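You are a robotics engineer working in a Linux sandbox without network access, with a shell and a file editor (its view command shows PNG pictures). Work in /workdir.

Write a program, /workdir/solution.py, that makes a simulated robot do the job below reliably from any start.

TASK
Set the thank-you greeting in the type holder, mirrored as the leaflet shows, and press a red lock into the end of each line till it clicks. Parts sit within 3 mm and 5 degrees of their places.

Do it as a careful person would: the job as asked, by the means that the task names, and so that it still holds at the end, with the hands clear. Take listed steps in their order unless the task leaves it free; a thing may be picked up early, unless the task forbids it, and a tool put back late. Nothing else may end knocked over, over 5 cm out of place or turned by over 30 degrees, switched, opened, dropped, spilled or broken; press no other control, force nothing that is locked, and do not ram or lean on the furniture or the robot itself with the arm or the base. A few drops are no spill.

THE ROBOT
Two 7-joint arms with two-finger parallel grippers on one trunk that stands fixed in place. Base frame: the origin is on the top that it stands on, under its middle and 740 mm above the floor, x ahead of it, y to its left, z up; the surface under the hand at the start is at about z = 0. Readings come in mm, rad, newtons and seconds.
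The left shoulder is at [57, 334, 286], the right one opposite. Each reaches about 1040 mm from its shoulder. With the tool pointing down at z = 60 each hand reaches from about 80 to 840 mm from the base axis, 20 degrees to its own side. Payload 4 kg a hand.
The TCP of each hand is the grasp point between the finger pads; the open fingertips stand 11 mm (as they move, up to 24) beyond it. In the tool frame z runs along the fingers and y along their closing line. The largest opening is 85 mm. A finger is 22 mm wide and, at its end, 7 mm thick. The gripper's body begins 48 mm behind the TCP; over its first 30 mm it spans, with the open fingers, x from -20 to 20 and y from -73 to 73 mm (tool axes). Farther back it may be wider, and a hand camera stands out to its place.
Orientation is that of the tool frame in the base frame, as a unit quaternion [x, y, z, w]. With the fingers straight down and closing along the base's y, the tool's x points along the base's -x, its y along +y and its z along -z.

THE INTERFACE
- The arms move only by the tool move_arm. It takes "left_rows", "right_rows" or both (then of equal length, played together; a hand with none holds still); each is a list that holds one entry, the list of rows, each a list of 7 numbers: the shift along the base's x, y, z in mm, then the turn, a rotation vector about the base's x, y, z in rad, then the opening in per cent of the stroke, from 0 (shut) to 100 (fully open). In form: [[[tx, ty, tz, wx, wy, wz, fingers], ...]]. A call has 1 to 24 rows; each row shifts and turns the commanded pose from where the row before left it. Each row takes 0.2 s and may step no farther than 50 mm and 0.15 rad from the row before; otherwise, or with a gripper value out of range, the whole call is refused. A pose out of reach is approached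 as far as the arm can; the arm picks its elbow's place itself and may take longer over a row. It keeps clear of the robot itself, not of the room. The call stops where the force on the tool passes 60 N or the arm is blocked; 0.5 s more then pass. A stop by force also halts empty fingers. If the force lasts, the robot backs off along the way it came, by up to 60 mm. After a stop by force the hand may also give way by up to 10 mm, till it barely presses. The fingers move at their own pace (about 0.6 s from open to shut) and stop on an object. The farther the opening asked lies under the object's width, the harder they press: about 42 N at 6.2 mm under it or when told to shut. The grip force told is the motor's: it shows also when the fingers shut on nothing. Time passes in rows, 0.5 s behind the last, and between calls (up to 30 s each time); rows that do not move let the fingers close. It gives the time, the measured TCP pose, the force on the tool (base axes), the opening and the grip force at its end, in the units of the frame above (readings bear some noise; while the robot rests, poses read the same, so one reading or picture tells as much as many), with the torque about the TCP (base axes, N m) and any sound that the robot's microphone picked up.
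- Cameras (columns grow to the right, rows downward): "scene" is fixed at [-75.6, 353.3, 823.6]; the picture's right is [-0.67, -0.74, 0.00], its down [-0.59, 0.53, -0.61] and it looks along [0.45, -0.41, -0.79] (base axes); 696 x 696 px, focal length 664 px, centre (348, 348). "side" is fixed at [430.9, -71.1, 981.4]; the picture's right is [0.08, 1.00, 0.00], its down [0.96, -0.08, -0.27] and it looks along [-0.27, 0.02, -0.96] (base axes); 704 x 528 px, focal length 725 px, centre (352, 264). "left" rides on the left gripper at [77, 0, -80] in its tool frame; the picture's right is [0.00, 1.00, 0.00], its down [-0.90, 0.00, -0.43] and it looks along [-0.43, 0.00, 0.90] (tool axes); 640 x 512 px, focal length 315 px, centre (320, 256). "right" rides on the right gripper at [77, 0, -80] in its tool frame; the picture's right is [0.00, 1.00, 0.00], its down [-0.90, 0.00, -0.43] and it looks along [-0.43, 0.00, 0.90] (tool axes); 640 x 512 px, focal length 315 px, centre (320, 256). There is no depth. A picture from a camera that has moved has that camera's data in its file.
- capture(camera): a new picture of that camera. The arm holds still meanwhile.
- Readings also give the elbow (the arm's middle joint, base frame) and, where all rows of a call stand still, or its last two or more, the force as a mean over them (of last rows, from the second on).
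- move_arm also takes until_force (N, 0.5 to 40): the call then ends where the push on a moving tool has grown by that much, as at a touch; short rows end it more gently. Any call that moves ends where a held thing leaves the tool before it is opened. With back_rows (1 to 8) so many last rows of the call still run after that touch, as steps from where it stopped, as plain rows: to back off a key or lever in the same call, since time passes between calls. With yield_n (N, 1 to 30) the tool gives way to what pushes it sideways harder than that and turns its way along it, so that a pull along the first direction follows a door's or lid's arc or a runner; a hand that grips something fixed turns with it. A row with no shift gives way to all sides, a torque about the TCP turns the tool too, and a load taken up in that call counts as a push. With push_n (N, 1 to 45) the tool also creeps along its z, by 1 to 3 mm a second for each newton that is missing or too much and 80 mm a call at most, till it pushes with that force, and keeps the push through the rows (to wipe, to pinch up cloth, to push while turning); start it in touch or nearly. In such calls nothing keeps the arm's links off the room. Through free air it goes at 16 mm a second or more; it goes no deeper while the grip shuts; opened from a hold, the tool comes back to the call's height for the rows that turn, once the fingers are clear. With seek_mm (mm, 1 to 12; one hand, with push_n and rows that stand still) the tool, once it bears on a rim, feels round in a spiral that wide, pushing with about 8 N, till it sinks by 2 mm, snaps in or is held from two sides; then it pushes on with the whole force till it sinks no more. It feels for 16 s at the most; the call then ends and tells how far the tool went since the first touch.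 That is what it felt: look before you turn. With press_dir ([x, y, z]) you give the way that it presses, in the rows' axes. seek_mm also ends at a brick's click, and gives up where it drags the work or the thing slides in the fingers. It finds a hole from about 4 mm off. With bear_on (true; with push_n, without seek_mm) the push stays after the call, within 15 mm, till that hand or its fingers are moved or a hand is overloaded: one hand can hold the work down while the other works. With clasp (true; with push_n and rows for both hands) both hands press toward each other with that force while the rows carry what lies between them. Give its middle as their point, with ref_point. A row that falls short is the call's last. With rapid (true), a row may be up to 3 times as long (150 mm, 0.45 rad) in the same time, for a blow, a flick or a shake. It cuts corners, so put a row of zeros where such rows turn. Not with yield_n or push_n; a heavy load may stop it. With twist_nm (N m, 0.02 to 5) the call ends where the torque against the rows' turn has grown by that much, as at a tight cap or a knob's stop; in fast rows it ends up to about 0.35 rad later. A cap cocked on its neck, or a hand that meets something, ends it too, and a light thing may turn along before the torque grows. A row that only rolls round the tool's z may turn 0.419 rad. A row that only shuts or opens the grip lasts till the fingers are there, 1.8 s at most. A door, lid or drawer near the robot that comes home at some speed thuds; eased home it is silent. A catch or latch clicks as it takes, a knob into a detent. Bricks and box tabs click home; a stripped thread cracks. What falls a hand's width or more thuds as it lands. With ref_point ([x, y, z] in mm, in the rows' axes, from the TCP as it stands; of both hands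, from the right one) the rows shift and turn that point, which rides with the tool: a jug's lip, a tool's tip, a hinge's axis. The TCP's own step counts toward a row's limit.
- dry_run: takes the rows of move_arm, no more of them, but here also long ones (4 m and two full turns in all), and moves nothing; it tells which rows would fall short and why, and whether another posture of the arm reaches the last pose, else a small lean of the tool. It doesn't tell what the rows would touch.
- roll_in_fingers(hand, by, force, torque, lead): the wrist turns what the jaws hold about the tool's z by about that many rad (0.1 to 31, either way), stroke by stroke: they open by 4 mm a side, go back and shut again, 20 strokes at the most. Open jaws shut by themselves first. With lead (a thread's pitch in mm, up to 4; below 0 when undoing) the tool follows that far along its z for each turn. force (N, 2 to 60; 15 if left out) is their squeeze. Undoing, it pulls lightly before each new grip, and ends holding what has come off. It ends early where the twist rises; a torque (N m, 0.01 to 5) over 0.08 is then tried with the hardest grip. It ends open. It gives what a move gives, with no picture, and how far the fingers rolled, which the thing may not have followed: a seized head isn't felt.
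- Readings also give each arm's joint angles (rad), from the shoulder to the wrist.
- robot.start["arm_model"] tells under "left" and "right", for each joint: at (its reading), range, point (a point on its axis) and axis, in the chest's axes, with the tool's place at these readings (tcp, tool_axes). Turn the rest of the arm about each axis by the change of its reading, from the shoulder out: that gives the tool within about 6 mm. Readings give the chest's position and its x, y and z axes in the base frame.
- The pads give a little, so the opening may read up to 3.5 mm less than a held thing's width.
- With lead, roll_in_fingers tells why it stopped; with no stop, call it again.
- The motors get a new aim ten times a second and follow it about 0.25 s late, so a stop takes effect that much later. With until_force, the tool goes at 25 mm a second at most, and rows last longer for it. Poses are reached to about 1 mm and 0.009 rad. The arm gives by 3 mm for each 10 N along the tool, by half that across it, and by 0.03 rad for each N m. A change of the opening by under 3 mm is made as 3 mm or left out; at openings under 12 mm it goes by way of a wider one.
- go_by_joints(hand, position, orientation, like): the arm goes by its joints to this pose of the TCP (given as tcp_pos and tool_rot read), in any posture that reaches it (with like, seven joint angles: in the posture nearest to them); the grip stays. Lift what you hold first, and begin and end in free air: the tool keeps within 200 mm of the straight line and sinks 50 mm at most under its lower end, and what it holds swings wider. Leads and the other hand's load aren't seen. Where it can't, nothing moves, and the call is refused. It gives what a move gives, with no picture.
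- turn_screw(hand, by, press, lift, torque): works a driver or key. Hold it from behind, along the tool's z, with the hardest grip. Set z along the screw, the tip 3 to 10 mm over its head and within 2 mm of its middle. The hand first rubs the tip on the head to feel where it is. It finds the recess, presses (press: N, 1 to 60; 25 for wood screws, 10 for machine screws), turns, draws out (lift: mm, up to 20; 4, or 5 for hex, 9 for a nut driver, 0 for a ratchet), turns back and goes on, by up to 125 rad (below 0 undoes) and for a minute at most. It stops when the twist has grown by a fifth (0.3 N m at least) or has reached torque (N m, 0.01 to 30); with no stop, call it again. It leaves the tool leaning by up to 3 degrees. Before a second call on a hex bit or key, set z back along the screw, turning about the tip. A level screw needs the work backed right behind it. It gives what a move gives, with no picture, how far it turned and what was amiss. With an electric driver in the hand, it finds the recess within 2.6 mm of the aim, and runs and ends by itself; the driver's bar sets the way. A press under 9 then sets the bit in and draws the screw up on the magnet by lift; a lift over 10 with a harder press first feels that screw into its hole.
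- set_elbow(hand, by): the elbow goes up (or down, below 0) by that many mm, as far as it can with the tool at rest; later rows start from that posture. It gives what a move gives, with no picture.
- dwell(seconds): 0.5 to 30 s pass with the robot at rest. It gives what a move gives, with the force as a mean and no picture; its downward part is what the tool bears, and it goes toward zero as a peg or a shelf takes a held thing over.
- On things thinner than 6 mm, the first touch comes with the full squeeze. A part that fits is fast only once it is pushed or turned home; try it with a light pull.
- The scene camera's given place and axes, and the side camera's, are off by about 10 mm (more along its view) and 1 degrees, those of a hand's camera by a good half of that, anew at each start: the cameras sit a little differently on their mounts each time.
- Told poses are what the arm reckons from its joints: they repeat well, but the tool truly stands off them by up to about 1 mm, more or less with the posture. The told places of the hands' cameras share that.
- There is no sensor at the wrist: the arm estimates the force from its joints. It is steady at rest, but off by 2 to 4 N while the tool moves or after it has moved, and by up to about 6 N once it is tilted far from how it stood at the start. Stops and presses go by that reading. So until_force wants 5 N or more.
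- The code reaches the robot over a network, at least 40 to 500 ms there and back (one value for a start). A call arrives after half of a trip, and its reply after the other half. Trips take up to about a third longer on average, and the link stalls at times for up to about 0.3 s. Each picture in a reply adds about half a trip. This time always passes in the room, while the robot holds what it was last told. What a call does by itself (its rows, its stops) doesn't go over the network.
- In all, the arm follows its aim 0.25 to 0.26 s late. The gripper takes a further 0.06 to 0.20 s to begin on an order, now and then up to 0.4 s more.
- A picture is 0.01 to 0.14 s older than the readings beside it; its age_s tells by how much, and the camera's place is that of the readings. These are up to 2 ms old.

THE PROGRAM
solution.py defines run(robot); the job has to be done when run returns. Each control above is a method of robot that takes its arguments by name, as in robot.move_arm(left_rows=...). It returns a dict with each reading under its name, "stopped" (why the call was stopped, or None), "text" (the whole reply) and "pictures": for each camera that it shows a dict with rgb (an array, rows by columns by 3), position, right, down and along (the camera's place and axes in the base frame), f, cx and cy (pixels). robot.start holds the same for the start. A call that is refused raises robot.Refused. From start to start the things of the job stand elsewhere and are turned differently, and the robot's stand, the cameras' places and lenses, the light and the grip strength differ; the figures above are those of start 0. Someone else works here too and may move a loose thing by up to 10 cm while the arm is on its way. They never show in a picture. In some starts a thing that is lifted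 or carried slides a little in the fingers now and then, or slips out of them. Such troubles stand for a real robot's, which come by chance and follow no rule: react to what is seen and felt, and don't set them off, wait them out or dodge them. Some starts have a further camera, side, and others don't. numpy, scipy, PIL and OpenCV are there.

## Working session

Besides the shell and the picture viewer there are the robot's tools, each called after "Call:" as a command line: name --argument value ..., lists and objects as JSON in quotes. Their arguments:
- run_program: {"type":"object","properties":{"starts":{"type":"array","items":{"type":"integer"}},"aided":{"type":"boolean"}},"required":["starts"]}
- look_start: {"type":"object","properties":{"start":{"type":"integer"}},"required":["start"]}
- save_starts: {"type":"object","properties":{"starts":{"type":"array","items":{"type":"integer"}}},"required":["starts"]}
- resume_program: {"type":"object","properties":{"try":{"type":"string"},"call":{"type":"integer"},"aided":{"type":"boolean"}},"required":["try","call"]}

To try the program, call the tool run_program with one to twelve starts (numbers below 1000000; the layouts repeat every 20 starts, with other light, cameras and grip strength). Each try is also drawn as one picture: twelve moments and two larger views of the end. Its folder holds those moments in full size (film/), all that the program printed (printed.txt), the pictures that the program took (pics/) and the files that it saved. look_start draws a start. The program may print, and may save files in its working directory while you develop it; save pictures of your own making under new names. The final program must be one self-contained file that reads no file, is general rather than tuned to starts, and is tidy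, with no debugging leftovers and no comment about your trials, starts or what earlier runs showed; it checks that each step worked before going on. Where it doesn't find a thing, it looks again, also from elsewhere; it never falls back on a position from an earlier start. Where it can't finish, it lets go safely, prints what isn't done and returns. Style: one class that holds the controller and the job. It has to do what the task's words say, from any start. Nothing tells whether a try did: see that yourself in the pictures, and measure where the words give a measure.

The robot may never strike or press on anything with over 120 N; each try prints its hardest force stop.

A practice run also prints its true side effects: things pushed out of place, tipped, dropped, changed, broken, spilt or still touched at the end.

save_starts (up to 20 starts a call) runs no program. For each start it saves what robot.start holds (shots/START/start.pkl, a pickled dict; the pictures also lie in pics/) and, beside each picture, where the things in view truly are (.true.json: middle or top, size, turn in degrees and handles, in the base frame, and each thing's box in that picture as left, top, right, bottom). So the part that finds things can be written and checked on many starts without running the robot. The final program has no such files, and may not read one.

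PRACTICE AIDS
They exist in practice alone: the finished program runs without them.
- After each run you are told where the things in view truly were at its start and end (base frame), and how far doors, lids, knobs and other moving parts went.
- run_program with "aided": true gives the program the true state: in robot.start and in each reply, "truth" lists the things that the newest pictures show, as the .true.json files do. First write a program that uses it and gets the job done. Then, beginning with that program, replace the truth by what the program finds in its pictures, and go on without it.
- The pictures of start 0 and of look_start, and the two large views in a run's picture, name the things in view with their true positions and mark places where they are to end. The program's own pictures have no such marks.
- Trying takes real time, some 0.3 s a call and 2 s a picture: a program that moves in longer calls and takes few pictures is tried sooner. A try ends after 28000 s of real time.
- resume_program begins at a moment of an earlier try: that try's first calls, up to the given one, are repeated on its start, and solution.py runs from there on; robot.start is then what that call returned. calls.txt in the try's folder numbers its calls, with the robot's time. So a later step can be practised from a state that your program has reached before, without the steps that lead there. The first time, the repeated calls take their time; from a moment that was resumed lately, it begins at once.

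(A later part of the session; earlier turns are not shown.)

```bash
cd /workdir; sed -n 420,747p dev/p1.py
```

```text
        best, rows = merit.argmax(1), np.arange(len(index))
        before, top, after = (slope[rows, best + k] for k in range(3))
        fine = (before - after) / np.minimum(before - 2 * top + after, -1e-6) / 4
        offset, strength = steps[best + 2] + np.clip(fine, -0.5, 0.5), top * (merit.max(1) > 0)
    return Record(view=view, index=index, points=shape.points[index], normal=normal,
                  pixels=pixels + offset[:, None] * normal, offset=offset,
                  weight=np.clip((strength - 1.5) / 6, 0, 1))


def edge_errors(match, pose):
    pixels = project(match.view, apply(pose, match.points))
    return ((pixels - match.pixels) * match.normal).sum(1)


def fit(views, kind, pose, solids, slack, reaches=(5, 3, 2, 1.5), axes=np.eye(3)):
    """Moves a model onto the edges in the views.

    `slack` tells how far it may well be from `pose`, along and about `axes`. The result tells
    the share of its edges that were found: `overall`, and as `support` in the worst direction.
    """
    shape, start, moved = SHAPES[kind], pose, np.zeros(6)
    pivot = frame(axes, pose[:3, 3])
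    stiffness = np.diag(1.0 / np.square(slack))
    for reach in reaches:
        matches = [match_edges(view, shape, pose, solids, reach) for view in views]
        weight = np.concatenate([match.weight for match in matches])
        for _ in range(3):
            slopes = []
            for match in matches:
                camera, points = match.view.camera, apply(pose, match.points)
                local = apply(inverse(camera), points)
                depth = -(match.normal * local[:, :2]).sum(1) / local[:, 2]
                pull = np.c_[match.normal, depth] * match.view.focal / local[:, 2:]
                pull = pull @ camera[:3, :3].T
                swing = np.radians(np.cross(points - pose[:3, 3], pull))
                slopes.append(np.c_[pull @ axes, swing @ axes])
            slopes = np.vstack(slopes)
            errors = np.concatenate([edge_errors(match, pose) for match in matches])
            trust = weight / (1 + (errors / (0.3 * reach)) ** 2)
            moved -= np.linalg.solve(slopes.T * trust @ slopes + stiffness,
                                     slopes.T @ (trust * errors) + stiffness @ moved)
            pose = pivot @ twist(moved) @ inverse(pivot) @ start
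    matches = [match_edges(view, shape, pose, solids, 2) for view in views]
    for match in matches:  # Each view may be off by a little as a whole.
        pulls = match.normal.T * match.weight / (1 + match.offset ** 2)
        match.offset -= match.normal @ np.linalg.solve(pulls @ match.normal + 4 * np.eye(2),
                                                       pulls @ match.offset)
    within = np.hypot(0.75, 0.35 * views[0].focal / distance(views[0].camera, pose))
    found = np.concatenate([np.minimum(3 * m.weight, 1) * np.exp(-(m.offset / within) ** 2)
                            for m in matches])
    overall = found.sum() / (len(found) + 5)
    along = abs(np.vstack([shape.along[m.index] for m in matches]))
    shares = [(found[group].sum() + 6 * overall) / (group.sum() + 7)
              for group in (along > 0.7).T[np.argsort(abs(pose[2, :3]))[:2]]]
    return Record(kind=kind, pose=pose, matches=matches, overall=overall, support=min(shares))


# ---------------------------------------------------------------- finding things in a view

def holder_guesses(view):
    """Poses from pairs of white arrows that have red patches or locks a line's length off."""
    plan = plan_of(view, RAIL)
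    light = pick_up_colours(view.light, plan.pixels)
    spots = cv2.GaussianBlur(light, (0, 0), 1.6)
    spots = (spots - cv2.morphologyEx(spots, cv2.MORPH_OPEN, np.ones((11, 11)))) * plan.seen
    arrows = plan.points[tuple(peaks(spots, 0.12, 5, 150).T)]
    red = cv2.blur(view.red.astype(np.float32), (5, 5))
    eye, guesses = view.camera[:3, 3], []
    for first, second in itertools.permutations(arrows, 2):
        span = np.linalg.norm(first - second)
        for i, j in ((0, 1), (1, 2), (0, 2)):
            scale = span / (LINE_Y[i] - LINE_Y[j])
            if not 0.87 < scale < 1.15:
                continue
            pose = (level(*(eye + (first - eye) / scale), bearing(first - second) - 90)
                    @ shift(-ARROW_X, -LINE_Y[i], -RAIL))
            marks = [[(LOCK_X + x, y, z) for x in (-3, 3) for z in (FLOOR, FLOOR + LOCK_HEIGHT)]
                     for y in LINE_Y]
            reds = pick_up_colours(red, project(view, apply(pose, marks))).max(1).sum()
            if reds > 1.3:
                third = slide_to_height(view, apply(pose, (ARROW_X, LINE_Y[3 - i - j], RAIL)), RAIL)
                whole = np.linalg.norm(arrows - third, axis=1).min() < 3
                guesses.append((reds + whole + 0.1 * (j - i) - 3 * abs(scale - 1), pose))
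    return [pose for _, pose in sorted(guesses, key=lambda guess: -guess[0])[:8]]


def find_boards(view, solids):
    """Boards show as thin wooden frames."""
    plan = plan_of(view, BOARD_TOP - 1)
    warmth = np.clip(pick_up_colours(view.warmth, plan.pixels), -0.1, 0.4)
    rims = cv2.morphologyEx(warmth, cv2.MORPH_TOPHAT, np.ones((13, 13))) * plan.seen
    rims = cv2.GaussianBlur(np.minimum(rims / 0.25, 1).astype(np.float32), (0, 0), 1.5)[::2, ::2]
    yaws, scores = np.arange(0, 180, 2), []
    for yaw in yaws:
        corners = apply(turn(Z, yaw), [(*c, 0) for c in rectangle(BOARD_X - 2, BOARD_Y - 2)])
        outline = np.zeros((141, 141), np.float32)
        cv2.polylines(outline, [np.round(corners[:, :2] / 2 + 70).astype(np.int32)], True, 1.0)
        scores.append(cv2.filter2D(rims, -1, outline / outline.sum(),
                                   borderType=cv2.BORDER_CONSTANT))
    scores, boards = np.array(scores), []
    for row, column in peaks(scores.max(0), 0.35, 60, 2):
        x, y, _ = plan.points[2 * row, 2 * column]
        guess = level(x, y, 0, yaws[scores[:, row, column].argmax()])
        board = fit([view], "board", guess, solids, (4, 4, 0.01, 0.01, 0.01, 2))
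        if board.support > 0.4:
            boards.append(board)
    return boards


def ink_channel(image, kind):
    """A mix of colours in which the glyph is dark and the wood light."""
    return image @ np.float32((-0.3, 1.0, 0.0) if kind == "heart" else (1.0, 0.0, -0.5))


def correlation(first, second):
    return float(unit(first - first.mean()) @ unit(second - second.mean()))


def filled(view, mask, kind, pose, solids):
    """The share of a part's visible outline that lies on the mask."""
    points = apply(pose, 0.8 * SHAPES[kind].points)
    pixels = project(view, points)
    seen = in_picture(view, pixels, 1) & ~hidden(points, view.camera[:3, 3], solids + view.gripper)
    return pick_up_colours(mask, pixels[seen][None]).mean() if seen.mean() > 0.2 else 0.0


def likeness(view, kind, pose, solids):
    """How well a block's face, or else a part's colour, agrees with the view, up to 1."""
    if kind == "lock":
        return filled(view, view.red, kind, pose, solids)
    shape, eye = SHAPES[kind], view.camera[:3, 3]
    rows, columns = np.mgrid[4:shape.ink.shape[0] - 3:4, 4:shape.ink.shape[1] - 3:4].reshape(2, -1)
    points = np.c_[columns / 4, rows / 4, np.full(len(rows), BODY + RELIEF / 2)] - shape.half
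    points = apply(pose, points)
    pixels = project(view, points)
    seen = in_picture(view, pixels, 1) & ~hidden(points, eye, solids + view.gripper)
    if seen.mean() < 0.35 or unit(eye - pose[:3, 3]) @ pose[:3, 2] < 0.25:
        return 0.7 * filled(view, view.wood, kind, pose, solids) * (tilt(pose) > 60)
    ink, pixels = shape.ink[rows, columns][seen], pixels[seen][None]
    colours, wood, red = (pick_up_colours(layer, pixels)[0]
                          for layer in (view.image, view.wood, view.red))
    bare = ink < 0.1
    if not bare.any() or wood[bare].mean() < 0.4:
        return 0.0
    red *= colours[:, 0] > 0.55 * np.median(colours[bare, 0])
    if (red @ ink > 0.4 * ink.sum()) != (kind == "heart"):
        return 0.0
    return correlation(ink_channel(colours, kind), -ink)


def match_part(views, kind, pose, solids, slack, axes=np.eye(3)):
    """Fits a part to the views. `sure` suits a new find, `fair` a part that was expected."""
    part = fit(views, kind, pose, solids, slack, axes=axes)
    like = np.mean([likeness(view, kind, part.pose, solids) for view in views])
    part.sure = part.support > 0.5 and like > (0.85 if kind == "lock" else 0.76)
    part.fair = part.support > 0.45 and part.overall > 0.55 and like > 0.55
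    part.score = like + part.overall
    return part


def glyph_templates():
    """Each face at every tenth degree on a 37 mm square, with the part of it that counts."""
    x, y = np.meshgrid(np.arange(-18, 19), np.arange(-18, 19))
    templates = {}
    for kind in BLOCKS:
        half = SHAPES[kind].half
        yaws = np.arange(0, 180 if kind in SAME_BOTH_WAYS else 360, 10)
        local = np.array([apply(turn(Z, -yaw), np.c_[x.ravel(), y.ravel(), 0 * x.ravel()])
                          for yaw in yaws])[..., :2]
        outside = (abs(local) - half[:2]).max(2)
        face = 1 - pick_up_colours(SHAPES[kind].ink, (local + half[:2]) * 4 - 0.5)
        face -= 0.6 * np.clip(outside + 0.5, 0, 1)
        mask = ((outside < 1.5) & (abs(local[..., 0]) < 15.5)).astype(np.float32)
        face = unit((face - np.average(face, axis=1, weights=mask)[:, None]) * mask)
        templates[kind] = Record(yaws=yaws, face=face.astype(np.float32), mask=mask)
    return templates


TEMPLATES = glyph_templates()


def border_guess(view, point, yaw):
    """How the whole border lies, at any height and slope, if its wave bends at this point."""
    shape, eye = SHAPES["border"], view.camera[:3, 3]
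    height, aside, slope, step = np.mgrid[22:63:5, -6:7:1.5, -0.6:0.7:0.1, -4:5].reshape(4, -1, 1)
    angle = np.radians(yaw + aside)
    along = unit(np.cos(angle) * X + np.sin(angle) * Y + slope * unit(eye - point))
    middle = slide_to_height(view, point, height) + 12.2 * step * along
    along *= (-1) ** step
    across = unit(np.cross(Z, along))
    face = np.mgrid[-63:64:3, -7.5:8:3].reshape(2, -1).T
    ink = pick_up_colours(shape.ink, (face[None] + shape.half[:2]) * 4 - 0.5)[0]
    points = middle[:, None] + face @ np.stack([along, across], axis=1)
    colours = pick_up_colours(ink_channel(view.image, "border"), project(view, points))
    best = np.argmin(unit(colours - colours.mean(1, keepdims=True)) @ ink)
    axes = np.stack([along[best], across[best], np.cross(along[best], across[best])], axis=1)
    pose = frame(axes, middle[best]) @ shift(z=-(BODY + RELIEF) / 2)
    return fit([view], "border", pose, [], LOOSELY).pose


def glyph_guesses(view, z):
    """Kinds and poses of the blocks that may show their faces at about the height z."""
    plan = plan_of(view, z)
    image = pick_up_colours(view.image, plan.pixels)
    wood = (pick_up_colours(view.wood | view.red, plan.pixels) > 0.5) & plan.seen
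    disc = cv2.getStructuringElement(cv2.MORPH_ELLIPSE, (11, 11))
    whole = cv2.morphologyEx(wood.astype(np.uint8), cv2.MORPH_CLOSE, disc)
    rows, columns = np.nonzero(cv2.distanceTransform(whole, cv2.DIST_L2, 3) > 6)
    guesses = []
    for kind, template in TEMPLATES.items():
        windows = np.lib.stride_tricks.sliding_window_view(
            np.pad(ink_channel(image, kind), 18), (37, 37))
        scores, yaws = np.zeros((2,) + wood.shape, np.float32)
        for i in range(0, len(rows), 4000):
            at = rows[i:i + 4000], columns[i:i + 4000]
            patches = windows[at].reshape(len(at[0]), -1)
            spread = (patches ** 2 @ template.mask.T
                      - (patches @ template.mask.T) ** 2 / template.mask.sum(1))
            match = patches @ template.face.T / np.sqrt(np.maximum(spread, 1e3))
            scores[at], yaws[at] = match.max(1), template.yaws[match.argmax(1)]
        for row, column in peaks(scores, 0.5, 8, 6):
            point, yaw = plan.points[row, column], yaws[row, column]
            if kind == "border":
                guesses.append((kind, border_guess(view, point, yaw)))
            else:
                guesses += [(kind, level(*point - (BODY + RELIEF) / 2 * Z, yaw + angle))
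                            for angle in ((0, 90) if kind == "O" else (0,))]
    return guesses


# ---------------------------------------------------------------- parts that lie any way up

RESTS = [np.eye(4), turn(X, 180), turn(Y, 90), turn(Y, -90), turn(X, 90), turn(X, -90)]
LEANS = [np.eye(4)] + [turn(axis, angle) for axis in (X, Y) for angle in (-30, -15, 15, 30, 45)]
QUARTER_TURNS = [rest @ turn(Z, angle) for rest in RESTS for angle in (0, 90, 180, 270)]


def underside(kind, pose):
    """How far a part at this pose reaches below its origin."""
    shape = SHAPES[kind]
    relief = RELIEF if kind != "lock" and pose[2, 2] < -0.9 else 0
    return relief - (shape.corners @ pose[2, :3]).min()


def upward(pose):
    """The part's own axis that points most nearly up."""
    axis = abs(pose[2, :3]).argmax()
    return np.eye(3)[axis] * np.sign(pose[2, axis])


def flattened(pose):
    """The pose with the least turn that lays the part flat."""
    up = pose[:3, :3] @ upward(pose)
    righted = turn(unit(np.cross(up, Z)), np.degrees(np.arccos(min(up[2], 1)))) @ pose
    return frame(righted[:3, :3], pose[:3, 3])


def leaning(pose):
    return angle_between(pose, flattened(pose))


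def blots(view, mask, kind):
    """The middles of the mask's patches that show whole and are about as large as such a part."""
    plan, disc = plan_of(view, 18), cv2.getStructuringElement(cv2.MORPH_ELLIPSE, (7, 7))
    patches = (pick_up_colours(mask, plan.pixels) > 0.75).astype(np.uint8)
    patches = cv2.morphologyEx(cv2.morphologyEx(patches, cv2.MORPH_CLOSE, disc),
                               cv2.MORPH_OPEN, disc)
    _, labels, sizes, middles = cv2.connectedComponentsWithStats(patches)
    cut = set(labels[~in_picture(view, plan.pixels, 4)])
    return [plan.points[round(row), round(column)] for label, (column, row) in enumerate(middles)
            if 0.25 < sizes[label, cv2.CC_STAT_AREA] / (WIDTH[kind] * DEPTH) < 4
            and label not in cut and plan.seen[round(row), round(column)]]


def outline_sights(view, mask, kind, point, attitudes, play):
    """For each attitude, how well its silhouette suits the mask within `play` of the point,
    and in which direction from the camera it does so best."""
    shape, middle = SHAPES[kind], project(view, point)
    size = view.focal / np.linalg.norm(point - view.camera[:3, 3])
    extent = 1.4 * size * np.linalg.norm(shape.half)
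    zoom = min(1.0, 45 / extent)
    radius, play = int(zoom * extent) + 4, int(zoom * size * play) + 2
    steps = np.arange(-radius - play, radius + play + 1) / zoom
    patch = pick_up_colours(mask, middle + np.stack(np.meshgrid(steps, steps), axis=-1))
    scores, pixels = [], []
    for attitude in attitudes:
        corners = project(view, point + apply(attitude, shape.corners))
        hull = cv2.convexHull(np.float32((corners - middle) * zoom + radius))
        inside = np.zeros((2 * radius + 1,) * 2, np.float32)
        cv2.fillConvexPoly(inside, np.round(hull * 8).astype(np.int32), 1.0, shift=3)
        ring = cv2.dilate(inside, np.ones((7, 7), np.uint8)) - inside
        _, score, _, at = cv2.minMaxLoc(cv2.matchTemplate(
            patch, inside / inside.sum() - ring / ring.sum(), cv2.TM_CCORR))
        scores.append(score)
        pixels.append(middle + np.subtract(at, play) / zoom)
    sights = np.c_[(np.array(pixels) - view.centre) / view.focal, np.ones(len(pixels))]
    return np.array(scores), unit(sights @ view.camera[:3, :3].T)


def flat_guesses(view, mask, kind, point, floor):
    """Poses, flat on the floor near the point, whose silhouettes suit the mask."""
    guesses = []
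    for rest in RESTS:
        attitudes = [turn(Z, yaw) @ rest for yaw in range(0, 180, 10)]
        z = floor + underside(kind, rest)
        scores, sights = outline_sights(view, mask, kind, slide_to_height(view, point, z),
                                        attitudes, 12)
        best = scores.argmax()
        origin = slide_to_height(view, view.camera[:3, 3] + sights[best], z)
        guesses += [(scores[best], level(*origin, yaw) @ attitudes[best]) for yaw in (0, 180)]
    least = max(0.5, max(score for score, _ in guesses) - 0.12)
    return [pose for score, pose in guesses if score > least]


def free_guesses(views, masks, kind, point):
    """Poses near the point, flat or leaning, whose silhouettes suit all the views' masks."""
    attitudes = [turn(Z, yaw) @ lean @ rest for rest in RESTS[::2] for lean in LEANS
                 for yaw in range(0, 180, 4 if kind == "border" else 10)]
    play = max(24, 0.4 * WIDTH[kind])
    scores, sights = map(np.array, zip(*(outline_sights(view, mask, kind, point, attitudes, play)
                                         for view, mask in zip(views, masks))))
    eyes, guesses = np.array([view.camera[:3, 3] for view in views]), []
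    for best in np.argsort(-scores.sum(0))[:3]:
        across = np.eye(3) - sights[:, best, :, None] * sights[:, best, None, :]
        pull = np.einsum("nij,nj->i", across, eyes - point)
        origin = point + np.linalg.solve(across.sum(0) + 0.01 * np.eye(3), pull)
        guesses += [shift(*origin) @ attitudes[best] @ turned for turned in QUARTER_TURNS]
    return guesses
```

```bash
cd /workdir; sed -n 1,520p dev/p2.py
```

```text
# ---------------------------------------------------------------- the arms

# A posture is seven joint angles, counted the same way round for both arms.
HANDS = {"left": 1, "right": -1}
SHOULDERS = {hand: np.array([60.0, 330.0 * side, 285.8]) for hand, side in HANDS.items()}
SENSES = {hand: np.array([-side, 1, side, 1, side, 1, side]) for hand, side in HANDS.items()}
UPPER_ARM, FOREARM, WRIST = 420.8, 314.4, 309.5
LIMITS = np.array([174.0, 125.0, 174.0, 144.0, 174.0, 116.0, 174.0])
PARKED = {hand: np.array([10.0 * side, -8, 0, 88, 0, 65, 0]) for hand, side in HANDS.items()}
ARM_RADIUS, POLE_RADIUS, COLUMN_RADIUS = 46.0, 20.0, 66.0


def tool_at(hand, posture):
    pose = shift(*SHOULDERS[hand])
    for axis, angle, length in zip((Z, Y, Z, Y, Z, Y, Z), posture,
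                                   (0, UPPER_ARM, 0, FOREARM, 0, WRIST, 0)):
        pose = pose @ turn(axis, angle) @ shift(z=length)
    return pose @ turn(Z, 180)


def posture_for(hand, pose):
    """The posture that reaches the pose with the elbow up and the forearm least twisted."""
    arm = wrist_of(pose) - SHOULDERS[hand]
    reach = np.linalg.norm(arm)
    cosines = (arm[2] / reach,
               (reach ** 2 + UPPER_ARM ** 2 - FOREARM ** 2) / (2 * reach * UPPER_ARM),
               (reach ** 2 - UPPER_ARM ** 2 - FOREARM ** 2) / (2 * UPPER_ARM * FOREARM))
    slope, lift, elbow = np.degrees(np.arccos(np.clip(cosines, -1, 1)))
    wrist = turn(Y, lift - slope - elbow) @ turn(Z, -bearing(arm)) @ pose
    way = 1 if wrist[0, 2] >= 0 else -1
    return np.array([bearing(arm), slope - lift, 0, elbow, bearing(way * wrist[:, 2]),
                     way * tilt(wrist), bearing(way * wrist[2, :2] * (1, -1))])


def strain(posture):
    """How awkward a posture is; infinite where it leaves no room to move."""
    elbow, bend, roll = posture[3], abs(posture[5]), abs(posture[6])
    if elbow < 18 or (abs(posture) > LIMITS - (0, 0, 0, 0, 0, 3, 3)).any():
        return np.inf
    return 4 * max(0, elbow - 139, (40 - elbow) / 3) + 3 * max(0, 10 - bend) + max(0, roll - 145)


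def effort(start, goal):
    return 0.1 * abs(goal - start).max()


def wrist_of(pose):
    return apply(pose, -WRIST * Z)


def waypoints(hand, start, goal):
    """Postures between which the joints can go straight, while the TCP keeps near its line
    and the wrist does not swing out ahead, where the leaflet stands."""
    first, *between, last = (tool_at(hand, posture) for posture in np.linspace(start, goal, 5))
    line = np.linspace(first, last, 5)[1:-1]
    strays = (between - line)[:, :3, 3]

    def swing(pose):
        return max(0, wrist_of(pose)[0] - max(wrist_of(first)[0], wrist_of(last)[0]))

    if (abs(strays).max() < 20 and max(map(swing, between)) < 25
            and strays[:, 2].min() > -max(3, min(first[2, 3], last[2, 3]) / 10 - 8)):
        return [goal]
    halfway = np.clip((start + goal) / 2, 1 - LIMITS, LIMITS - 1)

    def errors(posture):
        pose = tool_at(hand, posture)
        return np.r_[(pose - line[1])[:3, 3] * (1, 1, 5), rotation_between(pose, between[1]),
                     swing(pose), (posture - halfway) * (0.3, 0.3, 10, 0.3, 1, 0.3, 0.3)]

    middle = least_squares(errors, halfway, bounds=(-LIMITS, LIMITS), xtol=1e-4).x
    return waypoints(hand, start, middle) + waypoints(hand, middle, goal)


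# ---------------------------------------------------------------- the hand and its grips

DOWN, CAMERA, STROKE = turn(Y, 180), np.array([77.0, 0.0, -80.0]), 85.0
BULK = [box(38, 98, -46, 46, -115, -68), box(-54, 54, -46, 46, -150, -76),
        box(-46, 46, -46, 46, -360, -150)]
PAD, BITE, NIBBLE, PLAY, GAP, HOVER, EARLY = 11.0, 8.0, 4.0, 3.0, 2.5, 37.0, 4.5
TIP_PITCH, SET_PITCH = -30, 60
CLICKS = ("snap", "click")


def make_slots():
    """Every part's place in the holder, in the leaflet's order."""
    places = []
    for y, line in zip(LINE_Y, LINES):
        x = CHANNEL_X
        for kind in line:
            places.append((kind, shift(x - WIDTH[kind] / 2, y, FLOOR + BODY / 2)))
            x -= WIDTH[kind]
    places += [("lock", shift(LOCK_X, y, FLOOR + LOCK_HEIGHT / 2)) for y in LINE_Y]
    return [Record(index=index, kind=kind, pose=pose, filled=False, clicked=False)
            for index, (kind, pose) in enumerate(places)]


def raised(pose, by):
    return shift(z=by) @ pose


def over(pose, by):
    """A pose over a grip, from which the fingers come down in their own planes."""
    closing = pose[:3, 1]
    return shift(*by * unit(Z - closing[2] * closing)) @ pose


def hovering(pose):
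    """The pose over a grip in which the hand, with what it holds, clears all the parts."""
    return over(pose, HOVER + 0.35 * (180 - tilt(pose)))


def alike(first, second, within, angle):
    return np.linalg.norm((first - second)[:2, 3]) < within and angle_between(first, second) < angle


def overlap(first, second):
    """Whether two parts are too close together to both be there."""
    return any(clearance(one.pose[None, :3, 3], solids_of([other])) < 5
               for one, other in ((first, second), (second, first)))


@functools.lru_cache
def hand_points(opening):
    """Points on the gripper's surface, close together on the fingers."""
    points = []
    for middle, half in gripper_boxes(opening) + BULK:
        step = 3.5 if half[0] < 12 else 12.0
        grid = np.stack(np.meshgrid(*[np.linspace(-1, 1, int(2 * h / step) + 2) for h in half]), -1)
        points.append(middle + half * grid[(abs(grid) == 1).any(-1)])
    return np.vstack(points)


def cramped(hand, pose, opening):
    """Whether the arm would come too near the robot's pole or the columns under its shoulders."""
    points = apply(pose, hand_points(opening))[:, :2]
    arm = np.linspace(SHOULDERS[hand], wrist_of(pose), 30)[:, :2]
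    gaps = [np.linalg.norm(points - shoulder[:2], axis=1).min() - COLUMN_RADIUS
            for shoulder in SHOULDERS.values()]
    gaps += [np.linalg.norm(points, axis=1).min() - POLE_RADIUS, points[:, 0].min() + 10,
             np.linalg.norm(arm, axis=1).min() - POLE_RADIUS - ARM_RADIUS]
    return min(gaps) < 0


def trespass(pose, bounds):
    """How far the hand reaches to where the leaflet, other things or walls may stand."""
    low, high = bounds
    x, y, z = apply(pose, hand_points(32)).T
    behind = np.minimum(x - high[0] - 20 - z / 2, 290 - z)
    beside = np.minimum(np.maximum(y - high[1], low[1] - y) - 20, 70 - z)
    walls = np.maximum(x - AREA[1] - 20, abs(y) - AREA[3])
    return max(0, 2 * behind.max(), beside.max(), 2 * walls.max())


def hand_room(pose, opening, solids):
    """The clearance round the gripper at this pose."""
    points = apply(pose, hand_points(opening))
    points = points[points[:, 2] < 60]
    return min(points[:, 2].min(), clearance(points, solids)) if len(points) else 30.0


def basis(closing, up):
    return frame(np.stack([np.cross(closing, up), closing, up], axis=1))


def make_grip(kind, up, closing, pitch, offset=0.0, bite=BITE):
    """A grip from above, in the part's own frame. A positive pitch lifts the camera."""
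    half = SHAPES[kind].half
    width, top = 2 * half @ abs(closing), half @ abs(up)
    tip = max(top - bite, 1.7 + PAD * abs(np.sin(np.radians(pitch))) - top)
    pose = (basis(closing, up) @ shift(offset, 0, tip) @ DOWN @ turn(Y, pitch)
            @ shift(z=-fingertip(width)))
    play, cost = (PLAY / 2, 60) if bite == NIBBLE else (PLAY, 0)
    return Record(pose=pose, width=width, closing=closing, up=up, then_up=up,
                  play=play, cost=cost + 3 * abs(pitch))


def setting_grips(kind):
    """Grips with which a part goes into its line, clear of the part before it."""
    offset = max(0.0, 14 - WIDTH[kind] / 2 - (kind == "lock"))
    return [make_grip(kind, Z, way * Y, pitch, -way * offset, bite)
            for pitch, bite in ((0, BITE), (12, 7), (-12, 7), (24, 5.5), (-24, 5.5))
            for way in (1, -1)]


def closings(kind, up):
    return [way * axis for axis in np.eye(3) for way in (1, -1)
            if not axis @ up and SHAPES[kind].half @ axis < 20]


def moving_grips(kind, up):
    """Grips that take a part elsewhere and leave it the same way up."""
    offsets = (0, -25, 25) if kind == "border" else (0, -7, 7)
    return [make_grip(kind, up, *how) for how in itertools.product(
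        closings(kind, up), (0, 15, -15, 30, -30), offsets, (BITE, NIBBLE))]


def tipping_grips(kind, up):
    """Slanted grips that bring a fallen part a quarter turn nearer to upright.

    The border is too long to be held by its ends, so its way leads over standing on one.
    """
    grips = []
    for closing in closings(kind, up):
        then_up = np.cross(up, closing)
        if then_up[2] > up[2] or kind == "border" and then_up[0]:
            half = SHAPES[kind].half @ abs(then_up)
            offset = max(0.0, half - 15, 1.7 + PAD * np.sin(np.radians(SET_PITCH)) - half)
            grips.append(make_grip(kind, up, closing, TIP_PITCH, -offset))
            grips[-1].then_up = then_up
    return grips


def camera_over(point, height, yaw, slant, pitch):
    """The tool's pose from which the camera sees the point `slant` degrees off the vertical."""
    return (level(*point, yaw) @ shift(-height * np.tan(np.radians(slant)), 0, height)
            @ DOWN @ turn(Y, pitch) @ shift(*-CAMERA))


# ---------------------------------------------------------------- the controller and the job

class Setback(Exception):
    """A step did not work out; the job goes on from a fresh look."""


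class Hopeless(Exception):
    """The job cannot be finished."""


class Typesetter:
    def __init__(self, robot):
        self.robot, self.reading = robot, robot.start
        self.hand = "left"
        self.fingers = dict.fromkeys(HANDS, STROKE)
        self.mount = dict.fromkeys(HANDS, np.eye(4))
        self.slots = make_slots()
        self.holder, self.boards = None, []
        self.loose, self.doubtful = [], []
        self.held, self.misses, self.trouble_spots = None, [], []
        self.clicked = self.unsure = False

    # ------------------------------------------------------------ moving

    def tool(self):
        rotation = Rotation.from_quat(self.reading[self.hand + "_tool_rot"]).as_matrix()
        return frame(rotation, self.reading[self.hand + "_tcp_pos"])

    def posture(self):
        return np.degrees(self.reading[self.hand + "_joint angles"]) * SENSES[self.hand]

    def opening(self):
        return self.reading[self.hand + "_grip_width"]

    def load(self):
        return self.reading[self.hand + "_ft_force"][2]

    def take_in(self, reading):
        """Notes a move's reply, and tells whether the arm went all the way."""
        self.reading = reading
        self.clicked |= any(sound in str(reading.get("heard")) for sound in CLICKS)
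        if self.held and self.opening() < self.held.planned.width - 4:
            kind, self.held = self.held.kind, None
            raise Setback(f"the {kind} slipped out of the fingers")
        return not reading["stopped"]

    def play(self, steps, **options):
        """Plays steps, each a shift and a turn, until one is stopped."""
        fingers = 100 * self.fingers[self.hand] / STROKE
        rows = [[*map(float, step), fingers] for step in steps]
        calls = ({self.hand + "_rows": [rows[i:i + 24]]} for i in range(0, len(rows), 24))
        return all(self.take_in(self.robot.move_arm(**call, **options)) for call in calls)

    def move(self, goal, stride=20.0, **options):
        """A short, straight way."""
        tool = self.tool()
        rotation = rotation_between(tool, goal)
        count = int(max(distance(tool, goal) / stride, np.linalg.norm(rotation) / 4)) + 1
        step = np.r_[(goal - tool)[:3, 3], np.radians(rotation)] / count
        return self.play([step] * count, **options)

    def go_by_joints(self, posture):
        pose = tool_at(self.hand, posture)
        return self.take_in(self.robot.go_by_joints(
            hand=self.hand, position=pose[:3, 3].tolist(),
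            orientation=Rotation.from_matrix(pose[:3, :3]).as_quat().tolist(),
            like=np.radians(posture * SENSES[self.hand]).tolist()))

    def travel(self, goal):
        """A longer way: by the joints, which keeps the elbow up, and by rows where they refuse."""
        for _ in range(5):
            try:
                for posture in waypoints(self.hand, self.posture(), posture_for(self.hand, goal)):
                    if not self.go_by_joints(posture):
                        break
                break
            except self.robot.Refused:
                stretch = np.linspace(self.posture(), posture, 4)[1:]
                if not all(self.move(tool_at(self.hand, one)) for one in stretch) or self.at(goal):
                    break
        if not self.at(goal):
            self.misses.append(goal)
            raise Setback("the hand did not get where it was sent")

    def at(self, goal, within=6.0, angle=3.0):
        tool = self.tool()
        return distance(tool, goal) < within and angle_between(tool, goal) < angle

    def settle(self, goal):
        for _ in range(3):
            if not self.at(goal, 0.5, 0.35):
                self.move(goal)

    def lower(self, goal, beyond=0.0, force=8):
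        """Goes down to the goal or a touch, and tells how far above the goal that was."""
        self.move(over(goal, -beyond), 4.5, until_force=force)
        return self.tool()[2, 3] - goal[2, 3]

    def rise_to(self, z):
        if self.tool()[2, 3] < z - 1:
            self.move(raised(self.tool(), z - self.tool()[2, 3]))

    def set_fingers(self, opening):
        if opening != self.fingers[self.hand]:
            self.fingers[self.hand] = opening
            self.play([np.zeros(6)])

    def park(self):
        self.rise_to(120)
        goal = tool_at(self.hand, PARKED[self.hand])
        if distance(self.tool(), goal) > 10:
            self.travel(goal)

    def use(self, hand):
        if hand != self.hand:
            self.park()
            self.hand = hand

    # ------------------------------------------------------------ what stands where

    def in_holder(self, slot):
        return Record(kind=slot.kind, pose=self.holder.pose @ slot.pose)

    def seated(self, without=None):
        return [self.in_holder(slot) for slot in self.slots if slot.filled and slot is not without]

    def things(self, without=None):
        things = self.boards + self.loose + self.seated(without)
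        things += [self.holder] if self.holder else []
        if self.held and without is not self.held:
            things.append(Record(kind=self.held.kind, pose=self.tool() @ inverse(self.held.grip)))
        return [thing for thing in things if thing is not without]

    def solids(self, without=None):
        return solids_of(self.things(without))

    def on_holder(self, point):
        return (abs(apply(inverse(self.holder.pose), point)[:2]) < (HOLDER_X, HOLDER_Y)).all()

    def floors(self, point):
        """The heights on which a part might rest at this point."""
        if self.on_holder(point):
            return [self.holder.pose[2, 3] + z for z in (FLOOR, RAIL, FLOOR + BODY + RELIEF)]
        for board in self.boards:
            if (abs(apply(inverse(board.pose), point)[:2]) < (BOARD_X, BOARD_Y)).all():
                return [BOARD_FLOOR]
        return [0.0] if len(self.boards) == 2 else [0.0, BOARD_FLOOR]

    def bounds(self):
        """The corners of the space that the job's things take up."""
        if not self.holder:
            return np.array([AREA[0], AREA[2], 0]), np.array([AREA[1], AREA[3], 0])
        corners = corners_of(self.solids(self.held))
        return corners.min(0), corners.max(0)

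    def cost_of(self, hand, pose, bounds, opening=32):
        """How ill a pose suits a hand; infinite if it cannot go there."""
        cost = max(strain(posture_for(hand, one)) for one in (pose, hovering(pose)))
        if cost == np.inf or cramped(hand, pose, opening):
            return np.inf
        misses = sum(alike(pose, miss, 5, 8) for miss in self.misses)
        return cost + 3 * trespass(pose, bounds) + 150 * misses

    # ------------------------------------------------------------ looking

    def look(self):
        picture = self.robot.capture(camera=self.hand)["pictures"][self.hand]
        return make_view(picture, self.mount[self.hand], self.tool(), self.opening())

    def look_at(self, point, height, yaw=0.0, slant=0.0, hands=None, pitches=None):
        """A view of the point, with the camera turned as nearly to `yaw` as suits the arm."""
        bounds, options = self.bounds(), []
        height = max(height, bounds[1][2] - point[2] + 115)
        for hand, change, pitch in itertools.product(hands or [self.hand], range(-180, 180, 15),
                                                     pitches or [13.5 - slant]):
            pose = camera_over(point, height, yaw + change, slant, pitch)
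            options.append((self.cost_of(hand, pose, bounds, STROKE) + 0.6 * abs(change)
                            + 0.5 * abs(pitch) + 50 * (hand != self.hand), hand, pose))
        cost, hand, pose = min(options, key=lambda option: option[0])
        if cost > 250:
            return None
        self.use(hand)
        if not self.held:
            self.set_fingers(STROKE)
        self.travel(pose)
        return self.look()

    def spot_holder(self, view, slack):
        """The holder as the view shows it, wherever it stands; None if it does not."""
        guesses = holder_guesses(view) + ([self.holder.pose] if self.holder else [])
        inside = solids_of(slot for slot in self.slots if slot.filled)
        fits = [fit([view], "holder", guess, [(guess @ pose, half) for pose, half in inside], slack)
                for guess in guesses]
        return max((one for one in fits if one.support > 0.6), key=lambda one: one.support,
                   default=None)

    def find_holder(self, slack=(8, 8, 0.7, 0.1, 0.1, 3)):
        side = HANDS[self.hand]
        spots = [(self.holder.pose[:2, 3], 220)] if self.holder else []
        spots += [((250, 30 * side), 340), ((200, -100 * side), 260), ((250, 130 * side), 260),
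                  ((300, -30 * side), 260), ((250, -230 * side), 300), ((250, 280 * side), 300)]
        for point, height in spots:
            view = self.look_at((*point, 0), height, 20 * side)
            found = view and self.spot_holder(view, slack)
            if found:
                self.holder = found
                return view
        raise Setback("the holder is not to be seen")

    def track_holder(self, view):
        """Brings the holder's pose up to date, if the view shows it where it was."""
        found = fit([view], "holder", self.holder.pose, self.solids(self.holder),
                    (3, 3, 0.7, 0.1, 0.1, 2))
        if found.support > 0.5:
            self.holder = found
        return found.support > 0.5

    def calibrate(self):
        """Finds how the camera truly sits on the hand, from views all round the holder."""
        loosely, sightings = (10, 10, 12, 1.5, 1.5, 2), []
        self.mount[self.hand] = np.eye(4)
        views = [self.find_holder(loosely)]
        middle = np.r_[self.holder.pose[:2, 3], RAIL]
        azimuth = bearing(middle - SHOULDERS[self.hand])
        for turned, slant, aside in ((45, 28, 55), (135, -8, -55), (225, 28, 55), (315, -8, -55)):
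            yaw = azimuth + turned * HANDS[self.hand]
            views.append(self.look_at(middle + aside * turn(Z, yaw)[:3, 1], 175, yaw, slant))
        for view in filter(None, views):
            found = self.spot_holder(view, loosely)
            if found:
                found = fit([view], "holder", found.pose, [], loosely, (2, 1.5))
                sightings.append((view.told, inverse(view.camera) @ found.pose))

        def errors(values):
            holder = inverse(level(*values[6:8], 0, values[8]))
            gaps = [holder @ told @ twist(values[:6]) @ seen for told, seen in sightings]
            return np.concatenate([np.r_[gap[:3, 3] / 0.5, rotation_between(np.eye(4), gap) / 0.2]
                                   for gap in gaps])

        if len(sightings) < 4:
            raise Setback("too few views of the holder to calibrate the camera")
        start = np.r_[np.zeros(6), middle[:2], bearing(self.holder.pose[:, 0])]
        best = least_squares(errors, start)
        if abs(best.fun).max() > 5:
            raise Setback("the views of the holder do not agree")
        self.mount[self.hand] = twist(best.x[:6])
        self.holder = Record(kind="holder", pose=level(*best.x[6:8], 0, best.x[8]))

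    def match_resting(self, views, kind, guess, solids):
        """Fits a part that lies flat on what is under it, or else leans on something."""
        floors, parts = self.floors(guess[:3, 3]), []
        for floor in floors:
            pose = flattened(guess)
            pose[:3, 3] = slide_to_height(views[0], guess[:3, 3], floor + underside(kind, pose))
            parts.append(match_part(views, kind, pose, solids, (3, 3, 0.25, 0.2, 0.2, 6)))
        flat = max(parts, key=lambda part: part.score)
        enough, least_lean = (0.85, 1) if kind == "border" else (0.7, 5)
        if flat.sure and flat.overall > enough or flat.score < 0.8 and leaning(guess) < 4:
            return flat
        parts = [match_part(views, kind, guess, solids, (4, 4, 0.3, 10, 10, 6))]
        tipped = match_part(views, kind, flat.pose, solids, LOOSELY)
        if leaning(tipped.pose) > least_lean:
            parts.append(tipped)
        parts = [part for part in parts if part.score > flat.score + 0.12
                 and part.pose[2, 3] - underside(kind, part.pose) > floors[0] - 2
                 and clearance(apply(part.pose, SHAPES[kind].points), solids) < 5]
        return max(parts, key=lambda part: part.score, default=flat)

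    def colour_of(self, view, kind, parts):
        """Where the view has this kind's colour: 1, or 1/2 where it may be something else's."""
        mask = {"lock": view.red, "heart": view.red | view.wood}.get(kind, view.wood)
        known = view.gripper + solids_of(parts + self.seated())
        known += placed(self.holder.pose, SHAPES["holder"].patches)
        for board in self.boards if kind != "lock" else ():
            known += placed(board.pose, SHAPES["board"].rims)
        return np.float32(mask * (1 - 0.5 * covered(view, known, 1.0)))

    def blocks_in(self, view, solids):
        parts = [self.match_resting([view], kind, guess, solids)
                 for kind, guess in glyph_guesses(view, BOARD_FLOOR + BODY + RELIEF / 2)
                 if likeness(view, kind, guess, solids) > 0.4]
        found = []
        for part in sorted(parts, key=lambda part: -part.score):
            taken = solids_of(found + self.seated())
            if part.sure and (not taken or clearance(part.pose[None, :3, 3], taken) > 5):
                found.append(part)
        return found

    def locks_in(self, view, solids, blocks):
        mask, plan, found = self.colour_of(view, "lock", blocks), plan_of(view, 15), []
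        red = (pick_up_colours(mask, plan.pixels) > 0.75) & plan.seen
        thickness = cv2.distanceTransform(red.astype(np.uint8), cv2.DIST_L2, 5)
        for at in peaks(cv2.GaussianBlur(thickness, (0, 0), 2), 2.2, 8, 12):
            point = plan.points[tuple(at)]
            parts = [self.match_resting([view], "lock", guess, solids + solids_of(blocks))
                     for guess in flat_guesses(view, mask, "lock", point, self.floors(point)[0])]
            best = max((part for part in parts if part.sure), key=lambda part: part.score,
                       default=None)
            if best and all(distance(best.pose, other.pose) > 12 for other in found):
```

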